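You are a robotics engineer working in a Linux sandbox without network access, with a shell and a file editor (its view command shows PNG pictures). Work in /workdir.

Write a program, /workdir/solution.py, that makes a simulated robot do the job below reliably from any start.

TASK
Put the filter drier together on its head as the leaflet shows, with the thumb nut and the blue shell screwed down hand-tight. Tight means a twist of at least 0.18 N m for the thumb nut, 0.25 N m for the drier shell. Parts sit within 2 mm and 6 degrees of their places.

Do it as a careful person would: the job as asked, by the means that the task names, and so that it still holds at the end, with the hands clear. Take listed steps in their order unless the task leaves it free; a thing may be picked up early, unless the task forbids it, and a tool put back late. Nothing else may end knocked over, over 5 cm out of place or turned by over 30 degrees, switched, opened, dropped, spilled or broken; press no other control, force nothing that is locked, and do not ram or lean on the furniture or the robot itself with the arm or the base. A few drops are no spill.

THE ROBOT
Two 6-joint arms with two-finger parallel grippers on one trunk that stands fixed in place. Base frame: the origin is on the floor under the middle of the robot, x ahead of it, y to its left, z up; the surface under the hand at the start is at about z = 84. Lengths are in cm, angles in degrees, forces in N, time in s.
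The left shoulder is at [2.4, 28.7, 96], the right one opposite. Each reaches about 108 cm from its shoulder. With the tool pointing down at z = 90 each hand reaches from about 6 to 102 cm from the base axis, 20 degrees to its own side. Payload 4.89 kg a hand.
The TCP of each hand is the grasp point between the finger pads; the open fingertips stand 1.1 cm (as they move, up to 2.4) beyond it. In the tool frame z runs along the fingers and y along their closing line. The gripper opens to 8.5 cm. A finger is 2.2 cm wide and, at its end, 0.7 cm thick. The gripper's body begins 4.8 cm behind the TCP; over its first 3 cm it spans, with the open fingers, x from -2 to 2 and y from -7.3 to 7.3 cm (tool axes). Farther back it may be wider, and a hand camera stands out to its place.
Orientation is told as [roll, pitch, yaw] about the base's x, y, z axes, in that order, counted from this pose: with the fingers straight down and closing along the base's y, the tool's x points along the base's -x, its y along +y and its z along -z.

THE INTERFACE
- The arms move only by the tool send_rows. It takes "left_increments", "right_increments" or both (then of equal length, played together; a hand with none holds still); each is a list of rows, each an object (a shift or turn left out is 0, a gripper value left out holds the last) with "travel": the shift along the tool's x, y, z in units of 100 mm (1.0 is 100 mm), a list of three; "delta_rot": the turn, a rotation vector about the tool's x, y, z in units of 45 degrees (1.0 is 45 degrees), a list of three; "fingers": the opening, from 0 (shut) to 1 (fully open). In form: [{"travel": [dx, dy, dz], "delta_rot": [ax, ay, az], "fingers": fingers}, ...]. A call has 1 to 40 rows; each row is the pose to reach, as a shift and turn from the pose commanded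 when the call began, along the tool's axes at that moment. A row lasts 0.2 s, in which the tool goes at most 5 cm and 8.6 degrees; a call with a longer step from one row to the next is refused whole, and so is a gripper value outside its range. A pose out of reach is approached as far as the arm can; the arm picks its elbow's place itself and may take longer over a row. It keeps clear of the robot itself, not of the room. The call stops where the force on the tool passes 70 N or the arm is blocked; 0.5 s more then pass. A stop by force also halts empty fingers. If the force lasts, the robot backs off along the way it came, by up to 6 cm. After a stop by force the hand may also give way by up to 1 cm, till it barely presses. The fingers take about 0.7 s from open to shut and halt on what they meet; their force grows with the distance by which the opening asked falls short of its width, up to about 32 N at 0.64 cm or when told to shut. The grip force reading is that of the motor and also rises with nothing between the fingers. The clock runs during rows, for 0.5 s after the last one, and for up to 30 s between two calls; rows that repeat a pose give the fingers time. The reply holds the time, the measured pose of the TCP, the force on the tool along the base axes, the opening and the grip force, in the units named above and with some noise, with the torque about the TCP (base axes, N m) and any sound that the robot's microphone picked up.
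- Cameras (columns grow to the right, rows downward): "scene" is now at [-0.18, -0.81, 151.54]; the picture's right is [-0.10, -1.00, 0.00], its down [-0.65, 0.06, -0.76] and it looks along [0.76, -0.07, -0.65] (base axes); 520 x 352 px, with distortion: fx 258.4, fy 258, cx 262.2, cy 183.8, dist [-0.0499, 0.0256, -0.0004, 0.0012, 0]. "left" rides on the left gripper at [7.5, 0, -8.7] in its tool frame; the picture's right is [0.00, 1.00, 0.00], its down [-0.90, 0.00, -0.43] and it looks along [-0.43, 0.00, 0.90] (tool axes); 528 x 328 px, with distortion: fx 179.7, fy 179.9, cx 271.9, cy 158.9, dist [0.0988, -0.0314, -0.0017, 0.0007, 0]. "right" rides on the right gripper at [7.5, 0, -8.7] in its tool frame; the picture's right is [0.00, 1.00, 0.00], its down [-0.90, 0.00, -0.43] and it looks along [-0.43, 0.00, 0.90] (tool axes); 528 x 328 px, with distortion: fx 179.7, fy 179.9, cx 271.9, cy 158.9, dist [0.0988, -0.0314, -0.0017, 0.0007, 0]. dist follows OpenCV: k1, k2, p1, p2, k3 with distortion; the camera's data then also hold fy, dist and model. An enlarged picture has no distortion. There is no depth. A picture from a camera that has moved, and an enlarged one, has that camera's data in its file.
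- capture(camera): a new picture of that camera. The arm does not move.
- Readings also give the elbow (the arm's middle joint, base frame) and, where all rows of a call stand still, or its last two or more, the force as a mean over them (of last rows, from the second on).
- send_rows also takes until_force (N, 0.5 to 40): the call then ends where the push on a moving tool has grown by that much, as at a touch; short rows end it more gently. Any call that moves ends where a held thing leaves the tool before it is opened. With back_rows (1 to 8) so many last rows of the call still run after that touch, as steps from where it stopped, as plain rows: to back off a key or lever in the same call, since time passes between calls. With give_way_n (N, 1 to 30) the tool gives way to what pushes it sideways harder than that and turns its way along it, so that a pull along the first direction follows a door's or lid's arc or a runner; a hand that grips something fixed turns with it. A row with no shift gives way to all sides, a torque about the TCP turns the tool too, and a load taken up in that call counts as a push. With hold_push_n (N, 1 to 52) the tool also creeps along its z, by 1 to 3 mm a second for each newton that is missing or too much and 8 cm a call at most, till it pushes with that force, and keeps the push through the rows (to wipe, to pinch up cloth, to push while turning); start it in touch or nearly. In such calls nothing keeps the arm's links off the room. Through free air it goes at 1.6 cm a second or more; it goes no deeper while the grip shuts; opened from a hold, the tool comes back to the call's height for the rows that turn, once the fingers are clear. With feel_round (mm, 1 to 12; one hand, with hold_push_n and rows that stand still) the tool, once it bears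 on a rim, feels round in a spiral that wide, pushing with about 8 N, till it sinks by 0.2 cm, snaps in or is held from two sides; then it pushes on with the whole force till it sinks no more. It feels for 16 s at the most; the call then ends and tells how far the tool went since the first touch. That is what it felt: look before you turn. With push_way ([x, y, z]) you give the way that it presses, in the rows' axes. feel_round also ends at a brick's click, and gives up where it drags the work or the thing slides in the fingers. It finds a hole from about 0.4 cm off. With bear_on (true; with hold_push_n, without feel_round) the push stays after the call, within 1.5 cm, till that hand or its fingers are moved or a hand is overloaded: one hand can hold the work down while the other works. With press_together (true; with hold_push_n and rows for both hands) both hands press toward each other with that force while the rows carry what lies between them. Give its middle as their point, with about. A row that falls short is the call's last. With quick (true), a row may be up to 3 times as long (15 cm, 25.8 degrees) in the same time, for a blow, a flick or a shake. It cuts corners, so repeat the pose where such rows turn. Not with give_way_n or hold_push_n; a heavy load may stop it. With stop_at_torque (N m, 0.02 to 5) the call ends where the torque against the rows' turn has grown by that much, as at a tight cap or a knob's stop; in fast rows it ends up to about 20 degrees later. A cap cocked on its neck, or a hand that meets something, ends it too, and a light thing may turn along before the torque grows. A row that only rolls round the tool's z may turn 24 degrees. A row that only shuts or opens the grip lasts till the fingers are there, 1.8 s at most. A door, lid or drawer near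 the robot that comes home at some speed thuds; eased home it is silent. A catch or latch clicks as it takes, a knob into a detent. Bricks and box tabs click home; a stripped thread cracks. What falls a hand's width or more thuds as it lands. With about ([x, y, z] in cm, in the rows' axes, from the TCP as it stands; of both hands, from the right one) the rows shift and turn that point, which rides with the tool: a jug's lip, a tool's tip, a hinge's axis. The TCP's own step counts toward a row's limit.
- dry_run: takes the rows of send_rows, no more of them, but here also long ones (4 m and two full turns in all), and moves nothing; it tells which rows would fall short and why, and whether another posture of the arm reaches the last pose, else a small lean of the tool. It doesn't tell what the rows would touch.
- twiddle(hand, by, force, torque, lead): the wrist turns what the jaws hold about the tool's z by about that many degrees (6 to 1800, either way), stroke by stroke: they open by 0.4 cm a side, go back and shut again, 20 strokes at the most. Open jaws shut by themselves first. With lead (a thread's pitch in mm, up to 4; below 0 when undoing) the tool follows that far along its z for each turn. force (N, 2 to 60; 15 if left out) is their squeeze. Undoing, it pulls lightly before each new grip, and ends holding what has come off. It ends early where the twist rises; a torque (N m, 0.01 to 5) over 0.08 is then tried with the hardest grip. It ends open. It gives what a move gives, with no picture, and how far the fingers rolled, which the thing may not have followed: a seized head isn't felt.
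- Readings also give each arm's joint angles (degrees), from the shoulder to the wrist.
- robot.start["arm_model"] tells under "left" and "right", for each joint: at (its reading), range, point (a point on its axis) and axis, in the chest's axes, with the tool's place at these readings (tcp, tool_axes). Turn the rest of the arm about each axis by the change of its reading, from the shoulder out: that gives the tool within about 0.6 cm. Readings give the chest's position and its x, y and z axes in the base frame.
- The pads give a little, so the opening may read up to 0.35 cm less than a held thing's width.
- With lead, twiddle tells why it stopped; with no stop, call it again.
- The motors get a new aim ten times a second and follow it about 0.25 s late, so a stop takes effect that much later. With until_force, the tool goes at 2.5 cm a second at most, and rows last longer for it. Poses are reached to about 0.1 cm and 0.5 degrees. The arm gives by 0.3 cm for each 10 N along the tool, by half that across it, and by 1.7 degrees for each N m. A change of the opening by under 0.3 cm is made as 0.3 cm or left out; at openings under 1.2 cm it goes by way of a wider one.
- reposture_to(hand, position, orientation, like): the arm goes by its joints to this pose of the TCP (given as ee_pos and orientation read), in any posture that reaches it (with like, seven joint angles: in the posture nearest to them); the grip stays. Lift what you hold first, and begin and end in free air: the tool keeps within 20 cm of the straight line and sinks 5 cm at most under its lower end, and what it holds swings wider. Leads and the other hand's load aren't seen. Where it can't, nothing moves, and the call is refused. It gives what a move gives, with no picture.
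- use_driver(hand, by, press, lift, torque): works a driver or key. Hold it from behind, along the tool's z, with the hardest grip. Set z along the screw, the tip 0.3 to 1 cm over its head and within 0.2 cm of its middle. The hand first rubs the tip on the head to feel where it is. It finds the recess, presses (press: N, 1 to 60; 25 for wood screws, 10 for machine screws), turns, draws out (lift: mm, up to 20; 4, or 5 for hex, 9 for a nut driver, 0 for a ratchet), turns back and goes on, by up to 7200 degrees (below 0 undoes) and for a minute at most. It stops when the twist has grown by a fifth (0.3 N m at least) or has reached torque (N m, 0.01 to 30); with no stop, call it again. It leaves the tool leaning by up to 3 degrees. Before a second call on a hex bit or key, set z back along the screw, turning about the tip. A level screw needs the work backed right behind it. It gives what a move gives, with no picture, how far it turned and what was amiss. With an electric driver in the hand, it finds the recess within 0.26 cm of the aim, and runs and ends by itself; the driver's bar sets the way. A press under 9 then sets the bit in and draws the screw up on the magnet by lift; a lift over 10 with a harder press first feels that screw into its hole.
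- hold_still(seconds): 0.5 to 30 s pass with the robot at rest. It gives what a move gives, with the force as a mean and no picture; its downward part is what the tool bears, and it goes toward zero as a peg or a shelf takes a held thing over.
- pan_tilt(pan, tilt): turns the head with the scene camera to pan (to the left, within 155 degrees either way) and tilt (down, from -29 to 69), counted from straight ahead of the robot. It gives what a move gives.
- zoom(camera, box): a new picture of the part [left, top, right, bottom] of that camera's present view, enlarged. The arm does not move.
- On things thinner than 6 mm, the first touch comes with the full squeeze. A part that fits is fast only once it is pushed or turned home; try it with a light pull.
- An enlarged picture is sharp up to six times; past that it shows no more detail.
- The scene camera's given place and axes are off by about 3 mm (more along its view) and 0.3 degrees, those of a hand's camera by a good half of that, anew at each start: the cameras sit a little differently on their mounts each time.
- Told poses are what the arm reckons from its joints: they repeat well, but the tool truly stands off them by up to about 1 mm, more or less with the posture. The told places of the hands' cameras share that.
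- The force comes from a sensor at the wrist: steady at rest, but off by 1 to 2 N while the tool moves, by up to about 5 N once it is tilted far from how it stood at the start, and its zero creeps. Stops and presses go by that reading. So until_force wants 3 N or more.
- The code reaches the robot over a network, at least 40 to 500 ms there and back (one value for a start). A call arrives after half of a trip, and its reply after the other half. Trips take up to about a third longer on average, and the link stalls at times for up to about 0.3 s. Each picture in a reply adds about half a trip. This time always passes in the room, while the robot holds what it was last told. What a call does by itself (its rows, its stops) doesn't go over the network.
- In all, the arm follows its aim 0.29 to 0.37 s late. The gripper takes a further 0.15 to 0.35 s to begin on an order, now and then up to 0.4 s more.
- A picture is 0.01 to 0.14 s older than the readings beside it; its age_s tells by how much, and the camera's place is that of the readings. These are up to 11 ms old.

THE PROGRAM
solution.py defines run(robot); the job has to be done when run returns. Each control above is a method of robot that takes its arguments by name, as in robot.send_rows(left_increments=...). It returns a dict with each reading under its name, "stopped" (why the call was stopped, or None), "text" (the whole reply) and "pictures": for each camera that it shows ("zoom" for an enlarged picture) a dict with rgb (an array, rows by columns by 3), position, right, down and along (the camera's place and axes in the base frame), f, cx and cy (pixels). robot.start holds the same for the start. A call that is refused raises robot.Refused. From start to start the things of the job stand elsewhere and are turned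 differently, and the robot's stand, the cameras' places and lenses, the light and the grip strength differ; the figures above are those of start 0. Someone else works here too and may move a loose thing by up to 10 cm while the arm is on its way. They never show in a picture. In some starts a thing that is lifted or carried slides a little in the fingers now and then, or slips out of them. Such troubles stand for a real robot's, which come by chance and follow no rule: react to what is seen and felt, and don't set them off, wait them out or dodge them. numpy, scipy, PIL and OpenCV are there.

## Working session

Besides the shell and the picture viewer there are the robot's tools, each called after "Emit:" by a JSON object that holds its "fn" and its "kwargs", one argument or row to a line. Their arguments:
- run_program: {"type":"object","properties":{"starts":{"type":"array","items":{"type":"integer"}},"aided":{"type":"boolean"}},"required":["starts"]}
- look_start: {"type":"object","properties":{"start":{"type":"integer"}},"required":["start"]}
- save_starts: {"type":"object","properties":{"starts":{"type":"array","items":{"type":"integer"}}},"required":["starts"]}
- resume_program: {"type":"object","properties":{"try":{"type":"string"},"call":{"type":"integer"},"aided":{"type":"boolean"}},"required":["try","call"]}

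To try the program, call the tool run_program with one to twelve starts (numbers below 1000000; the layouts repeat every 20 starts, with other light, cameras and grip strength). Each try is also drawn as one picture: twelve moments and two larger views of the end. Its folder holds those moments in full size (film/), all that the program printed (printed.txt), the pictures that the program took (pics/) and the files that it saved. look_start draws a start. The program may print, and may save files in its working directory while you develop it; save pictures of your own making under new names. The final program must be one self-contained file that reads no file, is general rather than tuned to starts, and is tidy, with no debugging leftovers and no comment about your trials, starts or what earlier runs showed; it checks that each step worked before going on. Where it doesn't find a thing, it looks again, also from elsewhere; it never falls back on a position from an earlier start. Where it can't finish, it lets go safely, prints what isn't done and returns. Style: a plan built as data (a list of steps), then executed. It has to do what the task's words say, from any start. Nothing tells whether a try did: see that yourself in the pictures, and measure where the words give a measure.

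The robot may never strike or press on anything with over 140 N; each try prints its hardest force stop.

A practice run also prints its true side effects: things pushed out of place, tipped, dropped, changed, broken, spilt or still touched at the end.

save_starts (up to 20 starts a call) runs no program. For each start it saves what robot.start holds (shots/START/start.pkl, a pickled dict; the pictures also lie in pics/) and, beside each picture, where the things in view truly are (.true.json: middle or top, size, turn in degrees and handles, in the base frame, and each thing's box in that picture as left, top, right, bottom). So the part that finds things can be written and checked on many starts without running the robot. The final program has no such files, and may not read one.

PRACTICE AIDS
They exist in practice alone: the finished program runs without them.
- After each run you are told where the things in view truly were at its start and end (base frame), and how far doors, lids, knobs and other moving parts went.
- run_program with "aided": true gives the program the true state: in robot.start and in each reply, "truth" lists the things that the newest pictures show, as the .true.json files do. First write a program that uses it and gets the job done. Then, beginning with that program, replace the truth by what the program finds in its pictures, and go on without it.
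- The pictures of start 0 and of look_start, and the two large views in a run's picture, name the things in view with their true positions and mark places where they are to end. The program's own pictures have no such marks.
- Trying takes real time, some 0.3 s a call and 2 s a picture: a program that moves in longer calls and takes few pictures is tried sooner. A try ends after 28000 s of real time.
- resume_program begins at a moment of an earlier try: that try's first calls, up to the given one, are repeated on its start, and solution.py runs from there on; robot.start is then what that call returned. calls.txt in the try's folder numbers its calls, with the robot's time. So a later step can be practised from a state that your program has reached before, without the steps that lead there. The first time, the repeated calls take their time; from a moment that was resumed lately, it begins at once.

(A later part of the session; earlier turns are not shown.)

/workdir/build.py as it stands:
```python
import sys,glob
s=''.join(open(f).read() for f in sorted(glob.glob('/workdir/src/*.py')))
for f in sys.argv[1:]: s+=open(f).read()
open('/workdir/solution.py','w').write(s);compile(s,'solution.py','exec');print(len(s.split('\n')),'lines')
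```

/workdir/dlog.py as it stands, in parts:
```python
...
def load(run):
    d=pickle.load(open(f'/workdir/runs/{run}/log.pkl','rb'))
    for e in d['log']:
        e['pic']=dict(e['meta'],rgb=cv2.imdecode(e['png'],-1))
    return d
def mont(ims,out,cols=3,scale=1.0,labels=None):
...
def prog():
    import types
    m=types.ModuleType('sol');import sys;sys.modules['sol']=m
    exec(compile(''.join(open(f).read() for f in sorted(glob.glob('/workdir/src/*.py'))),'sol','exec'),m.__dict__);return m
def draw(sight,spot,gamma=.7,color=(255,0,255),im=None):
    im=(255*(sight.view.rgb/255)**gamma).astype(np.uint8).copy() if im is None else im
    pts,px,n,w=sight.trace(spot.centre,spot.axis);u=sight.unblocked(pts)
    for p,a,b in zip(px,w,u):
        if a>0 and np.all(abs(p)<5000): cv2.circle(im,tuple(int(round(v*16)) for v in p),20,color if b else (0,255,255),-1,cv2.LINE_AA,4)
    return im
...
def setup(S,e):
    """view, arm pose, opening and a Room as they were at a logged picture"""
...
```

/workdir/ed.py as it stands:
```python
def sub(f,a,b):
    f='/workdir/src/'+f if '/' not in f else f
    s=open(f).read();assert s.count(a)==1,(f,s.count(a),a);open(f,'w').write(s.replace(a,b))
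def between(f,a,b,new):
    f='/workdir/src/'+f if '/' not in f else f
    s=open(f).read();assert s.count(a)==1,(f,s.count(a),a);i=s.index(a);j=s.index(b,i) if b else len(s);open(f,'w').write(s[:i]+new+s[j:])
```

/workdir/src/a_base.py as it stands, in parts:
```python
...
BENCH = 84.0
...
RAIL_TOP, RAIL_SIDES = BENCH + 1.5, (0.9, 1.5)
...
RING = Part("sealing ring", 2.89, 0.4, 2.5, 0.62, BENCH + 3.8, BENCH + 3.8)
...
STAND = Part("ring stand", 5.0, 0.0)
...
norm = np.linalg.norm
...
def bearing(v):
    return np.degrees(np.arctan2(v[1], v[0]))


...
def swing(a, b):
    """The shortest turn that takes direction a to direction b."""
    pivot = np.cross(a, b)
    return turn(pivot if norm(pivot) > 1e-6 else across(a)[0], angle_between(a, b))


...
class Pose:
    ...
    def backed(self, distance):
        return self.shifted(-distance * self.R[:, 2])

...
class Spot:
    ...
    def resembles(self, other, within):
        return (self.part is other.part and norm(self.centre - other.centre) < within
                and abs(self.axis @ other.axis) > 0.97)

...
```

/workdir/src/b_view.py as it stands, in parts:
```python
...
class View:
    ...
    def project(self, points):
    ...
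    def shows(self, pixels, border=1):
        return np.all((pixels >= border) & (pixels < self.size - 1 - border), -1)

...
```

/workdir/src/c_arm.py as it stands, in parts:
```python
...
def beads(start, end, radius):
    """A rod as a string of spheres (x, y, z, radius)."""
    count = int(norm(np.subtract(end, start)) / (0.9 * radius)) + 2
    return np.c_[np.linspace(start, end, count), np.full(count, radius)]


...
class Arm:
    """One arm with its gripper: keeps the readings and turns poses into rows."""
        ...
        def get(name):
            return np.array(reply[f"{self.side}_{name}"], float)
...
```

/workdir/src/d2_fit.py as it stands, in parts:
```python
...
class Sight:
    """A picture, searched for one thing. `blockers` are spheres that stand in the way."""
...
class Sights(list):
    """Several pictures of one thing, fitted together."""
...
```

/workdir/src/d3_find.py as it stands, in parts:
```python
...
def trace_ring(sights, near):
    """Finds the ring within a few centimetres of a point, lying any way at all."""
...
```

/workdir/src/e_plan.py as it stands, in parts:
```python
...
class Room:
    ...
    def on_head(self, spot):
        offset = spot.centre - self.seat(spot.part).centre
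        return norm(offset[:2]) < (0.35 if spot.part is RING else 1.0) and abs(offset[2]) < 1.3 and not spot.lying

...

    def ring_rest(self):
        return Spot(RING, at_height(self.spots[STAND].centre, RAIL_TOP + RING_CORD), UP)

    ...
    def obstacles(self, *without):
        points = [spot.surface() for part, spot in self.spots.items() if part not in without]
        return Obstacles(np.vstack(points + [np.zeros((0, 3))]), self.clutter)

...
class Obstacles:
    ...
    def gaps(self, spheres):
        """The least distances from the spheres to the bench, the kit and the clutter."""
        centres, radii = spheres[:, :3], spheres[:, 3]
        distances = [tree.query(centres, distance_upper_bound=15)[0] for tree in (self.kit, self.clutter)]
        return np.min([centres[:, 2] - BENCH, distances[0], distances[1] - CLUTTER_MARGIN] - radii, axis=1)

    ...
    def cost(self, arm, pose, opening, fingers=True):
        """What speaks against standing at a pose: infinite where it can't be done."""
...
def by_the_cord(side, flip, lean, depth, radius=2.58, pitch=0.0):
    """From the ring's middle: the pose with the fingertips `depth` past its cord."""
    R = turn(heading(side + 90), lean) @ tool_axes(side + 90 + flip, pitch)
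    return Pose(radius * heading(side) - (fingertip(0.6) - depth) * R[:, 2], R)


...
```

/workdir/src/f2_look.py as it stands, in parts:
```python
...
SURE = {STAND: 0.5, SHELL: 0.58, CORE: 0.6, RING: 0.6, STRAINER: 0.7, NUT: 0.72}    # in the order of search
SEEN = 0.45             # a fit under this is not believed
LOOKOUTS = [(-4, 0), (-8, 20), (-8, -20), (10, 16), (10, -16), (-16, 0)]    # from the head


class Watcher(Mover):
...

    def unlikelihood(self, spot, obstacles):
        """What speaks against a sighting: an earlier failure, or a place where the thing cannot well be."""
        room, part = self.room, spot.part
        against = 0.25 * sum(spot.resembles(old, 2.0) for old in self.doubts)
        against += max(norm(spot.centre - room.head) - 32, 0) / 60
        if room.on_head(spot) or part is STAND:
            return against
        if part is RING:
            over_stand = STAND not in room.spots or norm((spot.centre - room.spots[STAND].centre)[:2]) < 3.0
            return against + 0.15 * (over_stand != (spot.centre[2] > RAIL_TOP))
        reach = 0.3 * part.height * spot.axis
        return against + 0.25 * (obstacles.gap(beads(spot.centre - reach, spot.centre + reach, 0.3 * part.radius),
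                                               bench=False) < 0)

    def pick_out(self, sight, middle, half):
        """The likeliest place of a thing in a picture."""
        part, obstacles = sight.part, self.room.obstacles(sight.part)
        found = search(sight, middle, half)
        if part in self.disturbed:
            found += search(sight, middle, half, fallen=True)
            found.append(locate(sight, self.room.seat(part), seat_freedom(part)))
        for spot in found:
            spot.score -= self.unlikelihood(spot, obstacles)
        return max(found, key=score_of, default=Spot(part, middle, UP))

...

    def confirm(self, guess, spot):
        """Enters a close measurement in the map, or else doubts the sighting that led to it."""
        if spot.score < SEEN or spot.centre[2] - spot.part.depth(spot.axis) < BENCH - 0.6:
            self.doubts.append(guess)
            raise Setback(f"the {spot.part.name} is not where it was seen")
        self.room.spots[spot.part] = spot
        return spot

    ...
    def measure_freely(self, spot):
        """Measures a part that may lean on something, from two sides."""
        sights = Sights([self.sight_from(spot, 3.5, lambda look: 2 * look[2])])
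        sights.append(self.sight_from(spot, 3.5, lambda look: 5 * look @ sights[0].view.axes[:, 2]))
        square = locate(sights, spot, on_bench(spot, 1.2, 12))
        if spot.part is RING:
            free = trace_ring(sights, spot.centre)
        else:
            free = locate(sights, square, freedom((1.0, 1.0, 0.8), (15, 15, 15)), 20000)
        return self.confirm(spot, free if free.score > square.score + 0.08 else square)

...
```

```bash
cd /workdir && cat > t_b.py <<'E'
from dlog import *
import pickle,time,collections
S=prog()
class R: pass
for run in ('023_start4','023_start7'):
  d=load(run);t=d['log'][-1]['truth']['sealing ring'];L=[e for e in d['log'] if e['n']>64 and e['kind']=='zoom']
  _,_,room,bl=setup(S,L[0]);c=np.array(t['centre']);hs=[];seen=[]
  for e in L:
      v,pose,_,bl=setup(S,e)
      if e['cam']!='scene' and v.shows(v.project(c),30) and not any(np.linalg.norm(v.place-p)<3 for p in seen): hs.append(S.Sight(v,S.RING,bl(S.RING)));seen.append(v.place)
  f=S.trace_ring(S.Sights(hs[:2]),c);print(run,f.centre-room.head,f.axis,round(f.score,2))
  mont([draw(h,f)[max(0,int(h.view.project(c)[1])-110):int(h.view.project(c)[1])+110,max(0,int(h.view.project(c)[0])-130):int(h.view.project(c)[0])+130] for h in hs[:3]],f'ring_{run}.png',3,1.3)
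  rob=R();rob.start=pickle.load(open(f'shots/{run.split("start")[1]}/start.pkl','rb'));arms=[S.Arm(rob,s) for s in('left','right')]
  room.spots[S.RING]=f;ob=room.obstacles(S.RING);tip=S.swing(S.UP,f.axis);high=S.bearing(-f.axis)
  pickle.dump((f.centre,f.axis),open(f'/tmp/{run}.pkl','wb'))
  res=collections.Counter()
  for side,flip,depth,lean,pitch,op in S.product(range(0,360,15),(0,180),(.65,.45),(90,70,52,40,28,14,0,-20,-40),(0,-40,40),(1.4,1.0)):
      p=S.by_the_cord(high+side,flip,lean,depth,2.69-abs(lean)/250,pitch);p=S.Pose(f.centre+tip@p.p,tip@p.R)
      for a in arms:
          if ob.cost(a,p,op)<np.inf and ob.cost(a,p.backed(6),op)<np.inf: res[(op,depth,side,lean)]+=1
  for k in sorted(res): print('  ',k,res[k])
E
python3 t_b.py | awk '{printf "%s | ", $0} /start/{print ""}' | cut -c1-3000
```

```text
023_start4 [ 1.19 -0.88  4.29] [ 0.51 -0.35  0.79] 0.81 | 
023_start7 [0.09 1.42 4.79] [0.03 0.45 0.89] 0.82 | 
   (1.0, 0.45, 135, 28) 2 |    (1.0, 0.45, 135, 40) 2 |    (1.0, 0.45, 150, 14) 2 |    (1.0, 0.45, 225, 28) 3 |    (1.0, 0.45, 225, 40) 4 |    (1.0, 0.65, 135, 40) 2 |    (1.4, 0.45, 135, 40) 2 |    (1.4, 0.45, 150, 28) 2 |    (1.4, 0.45, 225, 40) 4 | 
```

View /workdir/v/ring_023_start4.png

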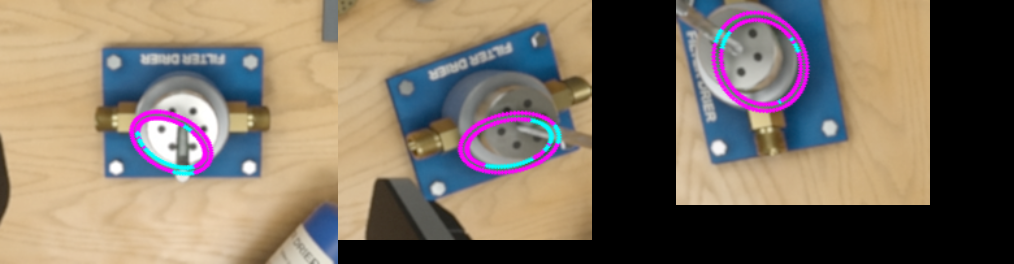

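```bash
cd /workdir && sed -i 's/, 10),$/, 12),/' src/h_run.py && python3 build.py dev_log.py
```

```text
1822 lines
```

Emit:
{"fn": "run_program", "kwargs": {
  "starts": [20,21,22,23,24,25],
  "aided": true
}}

```text
start 20: the program ran to its end; ended at 706 s after 242 calls; force stops 0; side effects: none; picture: runs/024_start20/film.png
truly, at the start (base frame, cm): sealing ring middle [66.7, 0.8, 85.7], turned -87.0 degrees; strainer middle [85.0, 1.5, 84.6], turned -39.0 degrees; desiccant core middle [82.1, 15.4, 87.0], turned -147.0 degrees; thumb nut middle [73.8, 0.4, 84.7], turned -122.0 degrees; drier shell middle [61.8, -19.7, 86.9], turned -116.0 degrees; vice jaw middle [56.0, 26.0, 91.0], slid to 0.0 (shut 0.0, open 8.0); vice screw bar middle [48.5, 26.0, 88.6], turned to 0.0 degrees (shut 0.0, open 200.0)
truly, at the end (base frame, cm): sealing ring middle [75.0, -13.0, 87.8], turned -87.0 degrees; strainer middle [75.0, -13.0, 89.6], turned -57.0 degrees; desiccant core middle [75.0, -13.0, 93.2], turned -162.0 degrees; thumb nut middle [75.0, -13.0, 96.8], turned -107.0 degrees; drier shell middle [75.0, -13.0, 93.4], turned -166.0 degrees; vice screw bar middle [48.5, 26.0, 88.6], turned to 0.0 degrees (shut 0.0, open 200.0); vice jaw middle [56.0, 26.0, 91.0], slid to 0.0 (shut 0.0, open 8.0)
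truly, parts that move: vice jaw slides from 0 (shut) to 80 (open) mm: 0 at the start, 0 to 0 on the way, 0 at the end; vice screw bar turns from 0 (shut) to 200 (open) degrees: 0 at the start, 0 to 0 on the way, 0 at the end; left carton flap turns from 0 (shut) to 190 (open) degrees: 100 at the start, 100 to 100 on the way, 100 at the end; back carton flap turns from 0 (shut) to 190 (open) degrees: 104 at the start, 104 to 104 on the way, 104 at the end
The thumb nut is down and has borne 0.27 N m.
The drier shell is down and has borne 0.38 N m.
The filter drier is assembled and tight.

start 21: the program ran to its end; ended at 1075 s after 481 calls; force stops 0; side effects: fd core on the floor; picture: runs/024_start21/film.png
truly, at the start (base frame, cm): sealing ring middle [51.0, 11.0, 85.7], turned -90.0 degrees; strainer middle [45.8, -2.7, 84.6], turned -153.0 degrees; desiccant core middle [43.5, 17.9, 87.0], turned -75.0 degrees; thumb nut middle [56.7, -15.7, 84.7], turned 154.0 degrees; drier shell middle [72.3, -22.5, 86.9], turned -137.0 degrees; vice jaw middle [41.0, 36.0, 91.0], slid to 0.0 (shut 0.0, open 8.0); left carton flap middle [76.3, -42.5, 108.1], turned to 100.0 degrees (shut 0.0, open 190.0); vice screw bar middle [33.5, 36.0, 88.6], turned to 0.0 degrees (shut 0.0, open 200.0); leaflet middle [90.6, 12.9, 97.3], turned -101.0 degrees
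truly, at the end (base frame, cm): sealing ring middle [60.0, -3.0, 87.8], turned -75.0 degrees; strainer middle [60.0, -3.0, 89.6], turned -138.0 degrees; desiccant core middle [94.0, 67.0, 3.0], turned -91.0 degrees; thumb nut middle [56.7, -15.7, 84.7], turned 154.0 degrees; drier shell middle [72.3, -22.5, 86.9], turned -137.0 degrees; vice jaw middle [41.0, 36.0, 91.0], slid to 0.0 (shut 0.0, open 8.0); vice screw bar middle [33.5, 36.0, 88.6], turned to 0.0 degrees (shut 0.0, open 200.0); left carton flap middle [77.1, -42.0, 108.1], turned to 97.3 degrees (shut 0.0, open 190.0)
truly, parts that move: vice jaw slides from 0 (shut) to 80 (open) mm: 0 at the start, 0 to 0 on the way, 0 at the end; left carton flap turns from 0 (shut) to 190 (open) degrees: 100 at the start, 97.3 to 100 on the way, 97.3 at the end; vice screw bar turns from 0 (shut) to 200 (open) degrees: 0 at the start, 0 to 0 on the way, 0 at the end; back carton flap turns from 0 (shut) to 190 (open) degrees: 104 at the start, 104 to 104.2 on the way, 104.2 at the end; front carton flap turns from 0 (shut) to 190 (open) degrees: 98 at the start, 98 to 98 on the way, 98 at the end
put the desiccant core on: the desiccant core slipped out of the fingers
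put the desiccant core on: the fingers did not get a hold on the desiccant core
put the desiccant core on: the desiccant core does not stay in one place
put the desiccant core on: the fingers did not get a hold on the desiccant core
put the desiccant core on: the desiccant core is not where it was seen
put the desiccant core on: the desiccant core is not where it was seen
put the desiccant core on: the desiccant core is not where it was seen
put the desiccant core on: the desiccant core is not where it was seen
put the desiccant core on: the desiccant core is not where it was seen
put the desiccant core on: no hand can take the desiccant core where it lies
put the desiccant core on: the desiccant core is not where it was seen
put the desiccant core on: the desiccant core does not stay in one place
Not done: put the desiccant core on; put the thumb nut on; screw the thumb nut down; put the shell on; screw the shell down; take the hands clear

start 22: the program ran to its end; ended at 796 s after 258 calls; force stops 0; side effects: none; picture: runs/024_start22/film.png
truly, at the start (base frame, cm): sealing ring middle [51.2, 15.5, 85.7], turned -91.0 degrees; strainer middle [53.3, -17.6, 84.6], turned -47.0 degrees; desiccant core middle [47.5, -1.5, 87.0], turned 90.0 degrees; thumb nut middle [61.7, 15.9, 84.7], turned -177.0 degrees; drier shell middle [41.3, 10.0, 86.9], turned -53.0 degrees; left carton flap middle [76.3, -37.5, 108.1], turned to 100.0 degrees (shut 0.0, open 190.0); vice jaw middle [41.0, 41.0, 91.0], slid to 0.0 (shut 0.0, open 8.0); vice screw bar middle [33.5, 41.0, 88.6], turned to 0.0 degrees (shut 0.0, open 200.0); back carton flap middle [93.1, -32.3, 108.1], turned to 104.0 degrees (shut 0.0, open 190.0)
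truly, at the end (base frame, cm): sealing ring middle [60.0, 2.0, 87.8], turned -49.0 degrees; strainer middle [60.0, 2.0, 89.6], turned 17.0 degrees; desiccant core middle [60.0, 2.0, 93.2], turned 89.0 degrees; thumb nut middle [60.0, 2.0, 96.8], turned 178.0 degrees; drier shell middle [60.0, 2.0, 93.4], turned 169.0 degrees; vice jaw middle [41.0, 41.0, 91.0], slid to 0.0 (shut 0.0, open 8.0); vice screw bar middle [33.5, 41.0, 88.6], turned to 0.0 degrees (shut 0.0, open 200.0); left carton flap middle [76.3, -37.5, 108.1], turned to 100.0 degrees (shut 0.0, open 190.0)
truly, parts that move: left carton flap turns from 0 (shut) to 190 (open) degrees: 100 at the start, 100 to 100 on the way, 100 at the end; vice jaw slides from 0 (shut) to 80 (open) mm: 0 at the start, 0 to 0 on the way, 0 at the end; vice screw bar turns from 0 (shut) to 200 (open) degrees: 0 at the start, 0 to 0 on the way, 0 at the end; back carton flap turns from 0 (shut) to 190 (open) degrees: 104 at the start, 104 to 104 on the way, 104 at the end
put the strainer on: the strainer slipped out of the fingers
The thumb nut is down and has borne 0.27 N m.
The drier shell is down and has borne 0.38 N m.
The filter drier is assembled and tight.

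start 23: the program ran to its end; ended at 1033 s after 298 calls; force stops 0; side effects: none; picture: runs/024_start23/film.png
truly, at the start (base frame, cm): sealing ring middle [66.0, 11.0, 85.7], turned -90.0 degrees; strainer middle [63.8, -0.7, 84.6], turned 90.0 degrees; desiccant core middle [80.6, 7.0, 87.0], turned -126.0 degrees; thumb nut middle [57.9, -3.5, 84.7], turned -177.0 degrees; drier shell middle [76.8, -13.6, 86.9], turned 157.0 degrees; vice jaw middle [56.0, 36.0, 91.0], slid to 0.0 (shut 0.0, open 8.0); vice screw bar middle [48.5, 36.0, 88.6], turned to 0.0 degrees (shut 0.0, open 200.0)
truly, at the end (base frame, cm): sealing ring middle [75.0, -3.0, 87.8], turned -73.0 degrees; strainer middle [74.9, -3.0, 89.6], turned 72.0 degrees; desiccant core middle [74.9, -3.1, 93.2], turned -143.0 degrees; thumb nut middle [75.0, -3.0, 96.9], turned -179.0 degrees; drier shell middle [75.0, -3.0, 93.4], turned -91.0 degrees; vice screw bar middle [48.5, 36.0, 88.6], turned to 0.0 degrees (shut 0.0, open 200.0); vice jaw middle [56.0, 36.0, 91.0], slid to 0.0 (shut 0.0, open 8.0)
truly, parts that move: vice jaw slides from 0 (shut) to 80 (open) mm: 0 at the start, 0 to 0 on the way, 0 at the end; vice screw bar turns from 0 (shut) to 200 (open) degrees: 0 at the start, 0 to 0 on the way, 0 at the end; left carton flap turns from 0 (shut) to 190 (open) degrees: 100 at the start, 100 to 100 on the way, 100 at the end; back carton flap turns from 0 (shut) to 190 (open) degrees: 104 at the start, 104 to 104 on the way, 104 at the end
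put the strainer on: the strainer slipped out of the fingers
put the thumb nut on: the thumb nut slipped out of the fingers
The thumb nut is down and has borne 0.22 N m.
The drier shell is down and has borne 0.38 N m.
The filter drier is assembled and tight.

start 24: the program ran to its end; ended at 771 s after 234 calls; force stops 0; side effects: none; picture: runs/024_start24/film.png
truly, at the start (base frame, cm): sealing ring middle [55.9, 5.8, 85.7], turned -93.0 degrees; strainer middle [52.3, -15.8, 84.6], turned 82.0 degrees; desiccant core middle [57.3, 16.7, 87.0], turned 136.0 degrees; thumb nut middle [54.4, -9.6, 84.7], turned 116.0 degrees; drier shell middle [76.9, 1.3, 86.9], turned 141.0 degrees; vice jaw middle [46.0, 31.0, 91.0], slid to 0.0 (shut 0.0, open 8.0); vice screw bar middle [38.5, 31.0, 88.6], turned to 0.0 degrees (shut 0.0, open 200.0); left carton flap middle [81.3, -47.5, 108.1], turned to 100.0 degrees (shut 0.0, open 190.0)
truly, at the end (base frame, cm): sealing ring middle [65.0, -8.1, 87.8], turned -74.0 degrees; strainer middle [65.0, -8.0, 89.6], turned 37.0 degrees; desiccant core middle [65.0, -8.0, 93.2], turned 111.0 degrees; thumb nut middle [65.0, -8.0, 96.8], turned 129.0 degrees; drier shell middle [65.0, -8.0, 93.4], turned -164.0 degrees; vice jaw middle [46.0, 31.0, 91.0], slid to 0.0 (shut 0.0, open 8.0); vice screw bar middle [38.5, 31.0, 88.6], turned to 0.0 degrees (shut 0.0, open 200.0)
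truly, parts that move: vice jaw slides from 0 (shut) to 80 (open) mm: 0 at the start, 0 to 0 on the way, 0 at the end; vice screw bar turns from 0 (shut) to 200 (open) degrees: 0 at the start, 0 to 0 on the way, 0 at the end; left carton flap turns from 0 (shut) to 190 (open) degrees: 100 at the start, 100 to 100 on the way, 100 at the end; back carton flap turns from 0 (shut) to 190 (open) degrees: 104 at the start, 104 to 104 on the way, 104 at the end
The thumb nut is down and has borne 0.27 N m.
The drier shell is down and has borne 0.38 N m.
The filter drier is assembled and tight.

start 25: the program ran to its end; ended at 695 s after 229 calls; force stops 0; side effects: none; picture: runs/024_start25/film.png
truly, at the start (base frame, cm): sealing ring middle [51.0, 21.0, 85.7], turned -90.0 degrees; strainer middle [48.8, 14.2, 84.6], turned -29.0 degrees; desiccant core middle [53.7, -2.7, 87.0], turned 18.0 degrees; thumb nut middle [47.0, 7.4, 84.7], turned 14.0 degrees; drier shell middle [51.8, -13.0, 86.9], turned 33.0 degrees; vice jaw middle [41.0, 46.0, 91.0], slid to 0.0 (shut 0.0, open 8.0); vice screw bar middle [33.5, 46.0, 88.6], turned to 0.0 degrees (shut 0.0, open 200.0); left carton flap middle [76.3, -32.5, 108.1], turned to 100.0 degrees (shut 0.0, open 190.0)
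truly, at the end (base frame, cm): sealing ring middle [60.1, 6.9, 87.8], turned -88.0 degrees; strainer middle [60.0, 7.0, 89.6], turned -14.0 degrees; desiccant core middle [60.0, 7.0, 93.2], turned 33.0 degrees; thumb nut middle [60.0, 7.0, 96.9], turned 16.0 degrees; drier shell middle [60.0, 7.0, 93.4], turned -147.0 degrees; vice jaw middle [41.0, 46.0, 91.0], slid to 0.0 (shut 0.0, open 8.0); vice screw bar middle [33.5, 46.0, 88.6], turned to 0.0 degrees (shut 0.0, open 200.0)
truly, parts that move: vice jaw slides from 0 (shut) to 80 (open) mm: 0 at the start, 0 to 0 on the way, 0 at the end; vice screw bar turns from 0 (shut) to 200 (open) degrees: 0 at the start, 0 to 0 on the way, 0 at the end; left carton flap turns from 0 (shut) to 190 (open) degrees: 100 at the start, 100 to 100 on the way, 100 at the end; back carton flap turns from 0 (shut) to 190 (open) degrees: 104 at the start, 104 to 104 on the way, 104 at the end
The thumb nut is down and has borne 0.27 N m.
The drier shell is down and has borne 0.38 N m.
The filter drier is assembled and tight.
```

```bash
cd /workdir; grep -v "pick_out\|: done" runs/024_start21/detail.txt | cut -c1-190 | sed -n '18,70p'
```

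```text
109-112 t=220 inspect strainer: [59.97 -2.97 89.73] tilt 1 az -1 sc 0.82 | err [-0.03  0.03  0.13] tilt 0 yaw -138.0
112-120 t=225 find core: [43.57 17.74 87.  ] tilt 0 az 0 sc 0.75 | err [ 0.07 -0.16  0.  ] tilt 0 yaw -75.0
120-120 t=225 plan_grasp core: right tilt 0 cost 0.0
122-123 t=242 look_at r core: [43.49 17.92 87.  ] tilt 0 az 0 sc 0.78 | err [-0.01  0.02 -0.  ] tilt 0 yaw -75.0
129-130 t=253 look_in_hand r: [43.48 17.9  90.97] tilt 0 az 108 sc 0.73 | err [-0.02  0.   -0.03] tilt 0 yaw -75.0 open 4.17
      [131 t=256] send_rows: stopped in row 12 (right hand): the held thing left the tool; the commanded heard: thud
112-131 t=256 put_on core !! the desiccant core slipped out of the fingers
      [132 t=261] send_rows:  heard: thud
131-143 t=278 find core: [51.15  9.02 86.08] tilt 90 az -0 sc 0.62 | err [-42.85 -57.98  83.08] tilt 0 yaw -91.0
143-148 t=291 measure_freely core: [50.11  9.75 86.08] tilt 90 az 0 sc 0.49 | err [-43.89 -57.25  83.08] tilt 0 yaw -91.0
148-148 t=291 plan_grasp core: right tilt 35 cost 0.3
151-152 t=303 look_at r core: [51.63  9.72 86.09] tilt 90 az -0 sc 0.84 | err [-42.37 -57.28  83.09] tilt 0 yaw -91.0
152-152 t=303 plan_grasp core: right tilt 35 cost 0.3
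154-155 t=308 look_at r core: [51.6   9.75 86.09] tilt 90 az -0 sc 0.82 | err [-42.4  -57.25  83.09] tilt 0 yaw -91.0
148-164 t=325 pick_up core !! the fingers did not get a hold on the desiccant core
165-177 t=347 find core: [51.13  9.04 86.08] tilt 90 az 178 sc 0.65 | err [-42.87 -57.96  83.08] tilt 0 yaw -91.0
177-182 t=360 measure_freely core: [50.09  9.7  86.09] tilt 90 az -179 sc 0.47 | err [-43.91 -57.3   83.09] tilt 0 yaw -91.0
182-182 t=360 plan_grasp core: right tilt 35 cost 0.3
185-186 t=372 look_at r core: [51.42  9.75 86.09] tilt 90 az 180 sc 0.85 | err [-42.58 -57.25  83.09] tilt 0 yaw -91.0
186-186 t=372 plan_grasp core: right tilt 45 cost 0.0
189-190 t=385 look_at r core: [49.97  9.78 86.09] tilt 90 az 180 sc 0.70 | err [-44.03 -57.22  83.09] tilt 0 yaw -91.0
190-190 t=385 plan_grasp core: right tilt 35 cost 0.3
193-194 t=398 look_at r core: [51.47  9.74 86.09] tilt 90 az -180 sc 0.85 | err [-42.53 -57.26  83.09] tilt 0 yaw -91.0
182-194 t=398 pick_up core !! the desiccant core does not stay in one place
195-207 t=423 find core: [51.16  9.04 86.08] tilt 90 az -0 sc 0.62 | err [-42.84 -57.96  83.08] tilt 0 yaw -91.0
207-212 t=437 measure_freely core: [50.1   9.74 86.08] tilt 90 az 0 sc 0.49 | err [-43.9  -57.26  83.08] tilt 0 yaw -91.0
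212-212 t=437 plan_grasp core: right tilt 45 cost 0.0
214-215 t=446 look_at r core: [50.07  9.79 86.09] tilt 90 az -0 sc 0.57 | err [-43.93 -57.21  83.09] tilt 0 yaw -91.0
      [222 t=457] send_rows: stopped in row 1 (right hand): the held thing left the tool; the commanded 
212-224 t=461 pick_up core !! the fingers did not get a hold on the desiccant core
225-238 t=487 find core: [51.15  9.06 86.08] tilt 90 az -0 sc 0.62 | err [-42.85 -57.94  83.08] tilt 0 yaw -91.0
238-243 t=501 measure_freely core: [50.12  9.77 86.08] tilt 90 az 0 sc 0.50 | err [-43.88 -57.23  83.08] tilt 0 yaw -91.0
243-243 t=501 plan_grasp core: right tilt 45 cost 1.0
246-247 t=514 look_at r core !! the desiccant core is not where it was seen
248-263 t=542 find core: [50.33 12.71 86.08] tilt 90 az 179 sc 0.72 | err [-43.67 -54.29  83.08] tilt 0 yaw -91.0
263-268 t=556 measure_freely core !! the desiccant core is not where it was seen
269-298 t=623 find core: [83.6  -2.13 86.08] tilt 90 az 81 sc 0.51 | err [-10.4  -69.13  83.08] tilt 0 yaw -91.0
298-302 t=636 measure_freely core: [81.13 -3.7  86.08] tilt 90 az 79 sc 0.58 | err [-12.87 -70.7   83.08] tilt 0 yaw -91.0
302-302 t=636 plan_grasp core: right tilt 45 cost 0.6
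304-305 t=642 look_at r core !! the desiccant core is not where it was seen
306-335 t=708 find core: [83.6  -2.18 86.08] tilt 90 az 82 sc 0.51 | err [-10.4  -69.18  83.08] tilt 0 yaw -91.0
335-339 t=721 measure_freely core: [81.12 -3.7  86.08] tilt 90 az 79 sc 0.57 | err [-12.88 -70.7   83.08] tilt 0 yaw -91.0
339-339 t=721 plan_grasp core: right tilt 45 cost 0.6
341-342 t=727 look_at r core !! the desiccant core is not where it was seen
343-372 t=794 find core: [83.6  -2.17 86.08] tilt 90 az 82 sc 0.51 | err [-10.4  -69.17  83.08] tilt 0 yaw -91.0
372-376 t=808 measure_freely core: [85.21 -4.46 86.08] tilt 90 az 80 sc 0.58 | err [ -8.79 -71.46  83.08] tilt 0 yaw -91.0
376-376 t=808 plan_grasp core: right tilt 20 cost 3.8
378-379 t=814 look_at r core !! the desiccant core is not where it was seen
380-409 t=880 find core: [82.36  1.3  86.08] tilt 90 az 81 sc 0.47 | err [-11.64 -65.7   83.08] tilt 0 yaw -91.0
409-414 t=892 measure_freely core: [81.78  3.95 87.73] tilt 86 az 78 sc 0.56 | err [-12.22 -63.05  84.73] tilt 0 yaw -91.0
414-414 t=892 plan_grasp core !! no hand can take the desiccant core where it lies
415-444 t=962 find core: [82.35  1.29 86.08] tilt 90 az 80 sc 0.47 | err [-11.65 -65.71  83.08] tilt 0 yaw -91.0
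444-449 t=975 measure_freely core !! the desiccant core is not where it was seen
```

View /workdir/runs/024_start21/film.png

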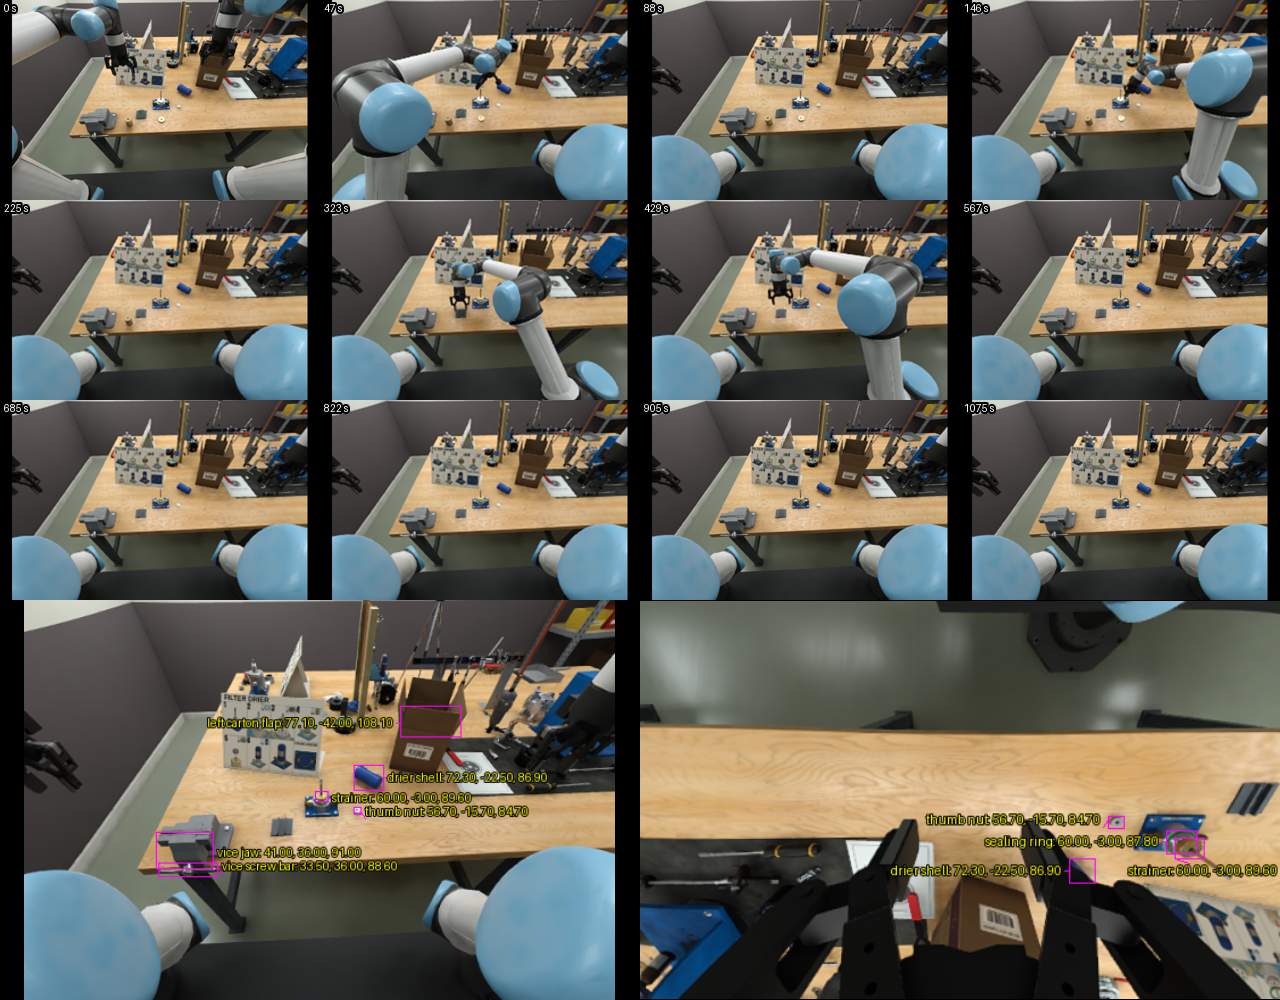

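```bash
cd /workdir && for f in runs/01[4-9]*/detail.txt runs/02[0-24]*/detail.txt; do grep -v "pick_out\|: done" $f | grep -B3 -A3 "slipped" | grep -A1 "slipped\|left the tool" | grep -v "^--" | grep "left the tool\|find \|heard" | cut -c1-135 | sed "s|^ *|${f:5:11} |" ; done 2>/dev/null | head -70
```

```text
015_start11 [102 t=212] send_rows: stopped in row 6 (left hand): the held thing left the tool; the commanded p
015_start11 103-111 t=222 find strainer: [ 65.25 -21.76  84.6 ] tilt 0 az 0 sc 0.82 | err [-0.05  0.14  0.  ] tilt 0 yaw 147.0
015_start12 [174 t=406] send_rows: stopped in row 6 (right hand): the held thing left the tool; the commanded 
015_start12 175-183 t=415 find nut: [62.02 -5.29 84.65] tilt 0 az 0 sc 0.85 | err [ 0.02 -0.09 -0.05] tilt 0 yaw -175.0
015_start12 [197 t=460] send_rows: stopped in row 5 (right hand): the held thing left the tool; the commanded 
015_start12 198-206 t=468 find nut: [61.98 -5.43 84.65] tilt 0 az 0 sc 0.85 | err [-0.02 -0.03 -0.05] tilt 0 yaw -175.0
015_start3/ [57 t=120] send_rows: stopped in row 3 (right hand): the held thing left the tool; the commanded 
015_start3/ 58-66 t=130 find ring: [65.66 11.03 85.71] tilt 0 az 0 sc 0.90 | err [-0.04  0.03  0.01] tilt 0 yaw -82.0
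018_start5/ [125 t=226] send_rows: stopped in row 4 (left hand): the held thing left the tool; the commanded p
018_start5/ 126-134 t=233 find core: [53.24 -2.56 87.  ] tilt 0 az 0 sc 0.74 | err [-0.06 -0.16  0.  ] tilt 0 yaw 27.0
018_start5/ [254 t=633] send_rows: stopped in row 9 (right hand): the held thing left the tool; the commanded 
018_start5/ 254-262 t=638 find shell: [59.99  6.91 94.02] tilt 0 az -11 sc 0.81 | err [-0.01 -0.09  0.02] tilt 0 yaw -154.0
024_start21 [131 t=256] send_rows: stopped in row 12 (right hand): the held thing left the tool; the commanded heard: thud
024_start21 [132 t=261] send_rows:  heard: thud
024_start22 [90 t=203] send_rows: stopped in row 6 (right hand): the held thing left the tool; the commanded 
024_start22 91-99 t=210 find strainer: [ 54.44 -15.62  84.6 ] tilt 0 az 0 sc 0.80 | err [-0.16 -0.12  0.  ] tilt 0 yaw -32.0
024_start23 [99 t=245] send_rows: stopped in row 6 (right hand): the held thing left the tool; the commanded 
024_start23 100-108 t=253 find strainer: [63.9  -0.62 84.6 ] tilt 0 az 0 sc 0.82 | err [ 0.   -0.02  0.  ] tilt 0 yaw 88.0
024_start23 [189 t=461] send_rows: stopped in row 6 (right hand): the held thing left the tool; the commanded 
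024_start23 190-198 t=468 find nut: [58.04 -3.83 84.65] tilt 0 az 0 sc 0.86 | err [ 0.04 -0.03 -0.05] tilt 0 yaw -178.0
```

```bash
cd /workdir && cat > t_b.py <<'E'
from dlog import *
import pickle
S=prog()
d=load('024_start21');L=d['log']
last=None
for e in L:
    t=e['truth'].get('left carton flap')
    if 'left carton flap' in e['fresh'] and t['centre']!=last:
        last=t['centre'];print(e['n'],e['tag'],{k:t[k] for k in t if k not in('box','name')})
E
python3 t_b.py | cut -c1-400; grep -v "pick_out\|: done" runs/024_start21/detail.txt | cut -c1-190 | tail -8; head -3 runs/024_start21/calls.txt
```

```text
4 look_for_head {'centre': [76.3, -42.5, 108.1], 'handles': [[75.6, -42.2, 112.4]], 'moves': 'turns', 'axis': [-0.34, -0.94, 0.0], 'pivot': [77.1, -42.8, 103.7], 'now': 100.0, 'shut_open': [0.0, 190.0]}
379 put_on core/pick_up core/look_at r core {'centre': [77.1, -42.0, 108.1], 'handles': [[76.5, -41.8, 112.4]], 'moves': 'turns', 'axis': [-0.37, -0.93, 0.0], 'pivot': [77.7, -42.3, 103.7], 'now': 97.3, 'shut_open': [0.0, 190.0]}
467-467 t=1020 plan_grasp core: right tilt 34 cost 0.3
469-470 t=1035 look_at r core: [51.38 10.22 87.42] tilt 89 az 0 sc 0.54 | err [-42.62 -56.78  84.42] tilt 0 yaw -91.0
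470-470 t=1035 plan_grasp core: right tilt 46 cost 0.0
473-474 t=1050 look_at r core: [49.68 11.92 87.42] tilt 89 az -0 sc 0.51 | err [-44.32 -55.08  84.42] tilt 0 yaw -91.0
474-474 t=1050 plan_grasp core: left tilt 34 cost 0.3
478-479 t=1069 look_at l core: [51.75 10.25 87.42] tilt 89 az 2 sc 0.66 | err [-42.25 -56.75  84.42] tilt 0 yaw -91.0
467-479 t=1069 pick_up core !! the desiccant core does not stay in one place
calls 481 cpu 346
1 3.5 s send_rows
2 6.5 s send_rows
3 7.6 s pan_tilt
```

```bash
cd /workdir && grep -H "measure_freely" runs/02[34]*/detail.txt runs/018*/detail.txt | grep -v 024_start21 | sed 's|runs/||;s|/detail.txt||' | cut -c1-175; grep -h "look_at" runs/024*/detail.txt runs/018*/detail.txt runs/023*/detail.txt | grep -o "look_at . [a-z]*.*sc [0-9.]*" | awk '{print $3, $NF}' | sort | awk '{a[$1]=a[$1]" "$2} END{for(k in a) print k, a[k]}'; grep -h "pick_out nut\|find nut" runs/024_start2[02345]/detail.txt | cut -c1-120 | head -20
```

```text
023_start0:73-79 t=157 measure_freely ring: [ 65.67 -10.33  84.19] tilt 0 az 0 sc 0.90 | err [-0.03  0.17 -0.01] tilt 180 yaw 86.0
023_start0:103-108 t=220 measure_freely ring: [66.03  1.03 85.7 ] tilt 0 az 0 sc 0.89 | err [-0.07  0.03  0.  ] tilt 180 yaw 87.0
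023_start0:177-181 t=370 measure_freely strainer: [ 92.61 -14.65  84.6 ] tilt 0 az 0 sc 0.72 | err [-0.09  0.15  0.  ] tilt 180 yaw 102.0
023_start0:236-241 t=486 measure_freely core: [ 72.06 -10.07  84.62] tilt 75 az 91 sc 0.72 | err [-25.14  31.13  82.52] tilt 90 yaw 117.0
023_start0:250-254 t=517 measure_freely core: [ 72.07 -10.18  84.6 ] tilt 78 az 91 sc 0.73 | err [-25.13  31.02  82.5 ] tilt 90 yaw 117.0
023_start0:263-267 t=548 measure_freely core: [ 72.05 -10.13  84.79] tilt 75 az 91 sc 0.69 | err [-25.15  31.07  82.69] tilt 90 yaw 117.0
023_start0:276-280 t=578 measure_freely core: [ 71.66 -10.29  85.18] tilt 77 az 91 sc 0.65 | err [-25.54  30.91  83.08] tilt 90 yaw 117.0
023_start0:289-293 t=608 measure_freely core: [ 72.03 -10.14  84.99] tilt 74 az 91 sc 0.68 | err [-25.17  31.06  82.89] tilt 90 yaw 117.0
023_start0:302-306 t=638 measure_freely core: [ 72.03 -10.11  84.9 ] tilt 74 az 91 sc 0.70 | err [-25.17  31.09  82.8 ] tilt 90 yaw 117.0
023_start0:315-319 t=670 measure_freely core: [ 72.04 -10.1   84.87] tilt 74 az 91 sc 0.71 | err [-25.16  31.1   82.77] tilt 90 yaw 117.0
023_start0:328-332 t=700 measure_freely core: [ 72.03 -10.14  84.95] tilt 75 az 91 sc 0.65 | err [-25.17  31.06  82.85] tilt 90 yaw 117.0
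023_start0:341-345 t=729 measure_freely core: [ 72.   -10.15  85.  ] tilt 75 az 91 sc 0.64 | err [-25.2   31.05  82.9 ] tilt 90 yaw 117.0
023_start13:71-76 t=165 measure_freely ring: [51.04  4.45 84.19] tilt 0 az 0 sc 0.91 | err [-0.06  0.05 -0.01] tilt 0 yaw 32.0
023_start13:100-106 t=234 measure_freely ring: [55.83 15.89 85.7 ] tilt 0 az 0 sc 0.91 | err [-0.07  0.09 -0.  ] tilt 0 yaw 48.0
023_start13:164-170 t=381 measure_freely strainer: [63.51 16.92 84.6 ] tilt 0 az 0 sc 0.88 | err [ 0.01  0.02 -0.  ] tilt 0 yaw 147.0
023_start13:224-229 t=514 measure_freely core: [57.74  6.4  86.08] tilt 90 az 91 sc 0.73 | err [ 0.04  0.1  -0.02] tilt 90 yaw 1.0
023_start13:360-365 t=964 measure_freely shell: [ 51.91 -12.39  86.87] tilt 90 az 164 sc 0.80 | err [-0.49  0.41 -0.03] tilt 90 yaw -107.0
023_start2:71-76 t=167 measure_freely ring: [49.98  5.31 84.19] tilt 0 az 0 sc 0.92 | err [ -1.22 -10.19  -1.51] tilt 0 yaw -91.0
023_start2:100-106 t=238 measure_freely ring: [51.4  15.94 85.7 ] tilt 0 az 0 sc 0.90 | err [-0.    0.04 -0.  ] tilt 180 yaw -32.0
023_start2:178-183 t=415 measure_freely strainer: [52.3  -2.84 84.59] tilt 0 az 0 sc 0.88 | err [-0.9  14.86 -4.01] tilt 0 yaw -47.0
023_start2:239-244 t=553 measure_freely core: [48.42 -2.76 86.07] tilt 90 az 31 sc 0.68 | err [ 0.12 -0.06 -0.03] tilt 90 yaw 121.0
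023_start2:310-315 t=712 measure_freely nut: [62.27 18.02 84.65] tilt 0 az 0 sc 0.71 | err [0.07 0.02 0.05] tilt 180 yaw 116.0
023_start2:341-346 t=787 measure_freely nut: [61.86 14.39 84.25] tilt 1 az 102 sc 0.67 | err [-0.34 -3.61 -4.35] tilt 180 yaw 116.0
023_start2:370-375 t=856 measure_freely nut: [60.05 12.44 84.65] tilt 0 az 0 sc 0.83 | err [ 0.05  0.04 -0.05] tilt 0 yaw 160.0
023_start2:397-403 t=916 measure_freely nut: [53.5   9.85 84.64] tilt 0 az 0 sc 0.72 | err [0.   0.05 0.04] tilt 180 yaw 66.0
023_start2:423-428 t=972 measure_freely nut: [54.1   8.89 84.65] tilt 0 az 0 sc 0.68 | err [ 0.6  -0.91 -3.95] tilt 180 yaw 67.0
023_start7:91-95 t=207 measure_freely ring !! the sealing ring is not where it was seen
023_start7:123-128 t=286 measure_freely ring !! the sealing ring is not where it was seen
024_start22:99-105 t=240 measure_freely strainer: [ 54.46 -15.47  84.6 ] tilt 0 az 0 sc 0.82 | err [-0.14  0.03  0.  ] tilt 0 yaw -32.0
024_start23:108-114 t=285 measure_freely strainer: [64.03 -0.61 84.59] tilt 0 az 0 sc 0.86 | err [ 0.13 -0.01 -0.01] tilt 0 yaw 88.0
024_start23:198-204 t=500 measure_freely nut: [58.11 -3.8  84.65] tilt 0 az 0 sc 0.83 | err [ 0.11  0.   -0.05] tilt 0 yaw -178.0
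018_start16:110-115 t=213 measure_freely strainer: [92.22 19.31 84.6 ] tilt 0 az 0 sc 0.77 | err [-0.08  0.01  0.  ] tilt 0 yaw -3.0
018_start18:177-183 t=374 measure_freely nut: [72.4  27.24 84.66] tilt 0 az 0 sc 0.84 | err [-0.    0.04 -0.04] tilt 0 yaw 133.0
018_start3:128-133 t=254 measure_freely core: [85.19  4.38 87.  ] tilt 0 az 0 sc 0.87 | err [-0.01 -0.12  0.  ] tilt 0 yaw -127.0
018_start5:134-139 t=254 measure_freely core: [53.38 -2.6  86.99] tilt 0 az 0 sc 0.80 | err [ 0.08 -0.2  -0.01] tilt 0 yaw 27.0
core:  0.51 0.54 0.57 0.64 0.65 0.66 0.68 0.69 0.69 0.69 0.69 0.70 0.70 0.71 0.73 0.73 0.74 0.75 0.76 0.76 0.77 0.77 0.78 0.78 0.78 0.82 0.82 0.84 0.85 0.85
shell:  0.74 0.79 0.80 0.80 0.84 0.86 0.88 0.88 0.89 0.89 0.90 0.90 0.90 0.90 0.91 0.91 0.91 0.91
nut:  0.65 0.66 0.69 0.76 0.77 0.78 0.78 0.79 0.79 0.79 0.80 0.80 0.80 0.80 0.80 0.80 0.80 0.80 0.82 0.82 0.83 0.83 0.83
strainer:  0.77 0.78 0.79 0.80 0.81 0.82 0.82 0.82 0.82 0.83 0.84 0.84 0.85 0.85 0.87 0.87 0.87 0.88 0.88 0.88 0.89 0.89 0.89 0.90
ring:  0.83 0.85 0.86 0.86 0.86 0.87 0.87 0.87 0.88 0.88 0.88 0.88 0.89 0.89 0.90 0.90 0.90 0.90 0.90 0.90 0.90 0.90 0.90 0.91 0.91 0.92 0.92
18-18 t=12 pick_out nut: [74.05  0.49 84.65] tilt 0 az 0 sc 0.82 | err [ 0.25  0.09 -0.05] tilt 0 yaw -122.0
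49-49 t=89 pick_out nut: 0.82
80-80 t=149 pick_out nut: 0.82
112-112 t=211 pick_out nut: 0.82
145-145 t=272 pick_out nut: 0.81
137-145 t=272 find nut: [73.75  0.36 84.65] tilt 0 az 0 sc 0.81 | err [-0.05 -0.04 -0.05] tilt 0 yaw -122.0
18-18 t=15 pick_out nut: [61.87 16.78 84.65] tilt 0 az 0 sc 0.81 | err [ 0.17  0.88 -0.05] tilt 0 yaw -177.0
49-49 t=102 pick_out nut: 0.81
77-77 t=165 pick_out nut: 0.81
99-99 t=210 pick_out nut: 0.81
138-138 t=306 pick_out nut: 0.81
169-169 t=368 pick_out nut: 0.81
161-169 t=368 find nut: [61.62 16.05 84.65] tilt 0 az 0 sc 0.81 | err [-0.08  0.15 -0.05] tilt 0 yaw -177.0
18-18 t=15 pick_out nut: [58.41 -3.43 84.65] tilt 0 az 0 sc 0.84 | err [ 0.51  0.07 -0.05] tilt 0 yaw -177.0
48-48 t=104 pick_out nut: 0.85
88-88 t=204 pick_out nut: 0.85
108-108 t=253 pick_out nut: 0.85
145-145 t=351 pick_out nut: 0.85
178-178 t=421 pick_out nut: 0.85
170-178 t=421 find nut: [57.9  -3.49 84.65] tilt 0 az 0 sc 0.85 | err [-0.    0.01 -0.05] tilt 0 yaw -177.0
```

```bash
cd /workdir && python3 - <<'E'
from ed import *
sub('e_plan.py','''    def ring_rest(self):''','''    def clashes(self, spot):
        """Whether a part would reach into the bench or into another thing of the kit, as none can."""
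        part = spot.part
        if spot.centre[2] - part.depth(spot.axis) < BENCH - 0.6:
            return True
        if part in (RING, STAND) or self.on_head(spot):
            return False
        reach = 0.35 * part.height * spot.axis
        marrow = beads(spot.centre - reach, spot.centre + reach, min(0.6 * part.radius, 0.4 * part.height))
        return self.obstacles(part).gaps(marrow)[1] < 0

    def ring_rest(self):''')
between('f2_look.py','    def unlikelihood','    def pick_out','''    def unlikelihood(self, spot, obstacles):
        """What speaks against a sighting: an earlier failure, or a place where the thing cannot well be."""
        room, part = self.room, spot.part
        against = 0.25 * sum(spot.resembles(old, 3.0) for old in self.doubts)
        against += max(norm(spot.centre - room.head) - 32, 0) / 60
        if room.on_head(spot) or part is STAND:
            return against
        if part is RING:
            over_stand = STAND not in room.spots or norm((spot.centre - room.spots[STAND].centre)[:2]) < 3.0
            return against + 0.15 * (over_stand != (spot.centre[2] > RAIL_TOP))
        reach = 0.3 * part.height * spot.axis
        in_clutter = obstacles.gaps(beads(spot.centre - reach, spot.centre + reach, 0.3 * part.radius))[2] < 0
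        return against + 0.25 * (in_clutter or room.clashes(spot))

''')
sub('f2_look.py','''    def confirm(self, guess, spot):
        """Enters a close measurement in the map, or else doubts the sighting that led to it."""
        if spot.score < SEEN or spot.centre[2] - spot.part.depth(spot.axis) < BENCH - 0.6:''','''    def confirm(self, guess, spot, least=SEEN):
        """Enters a close measurement in the map, or else doubts the sighting that led to it."""
        if spot.score < least or self.room.clashes(spot):''')
sub('f2_look.py','free if free.score > square.score + 0.08 else square)','free if free.score > square.score + 0.08 else square, WELL_SEEN)')
sub('f2_look.py','''SEEN = 0.45             # a fit under this is not believed
''','''SEEN = 0.45             # a fit under this is not believed
WELL_SEEN = 0.59        # nor one under this, of a part that may lie anywhere
''')
E
grep -n "def sub" -A8 ed.py | head -20
```

```text
1:def sub(f,a,b):
2-    f='/workdir/src/'+f if '/' not in f else f
3-    s=open(f).read();assert s.count(a)==1,(f,s.count(a),a);open(f,'w').write(s.replace(a,b))
4-def between(f,a,b,new):
5-    f='/workdir/src/'+f if '/' not in f else f
6-    s=open(f).read();assert s.count(a)==1,(f,s.count(a),a);i=s.index(a);j=s.index(b,i) if b else len(s);open(f,'w').write(s[:i]+new+s[j:])
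```

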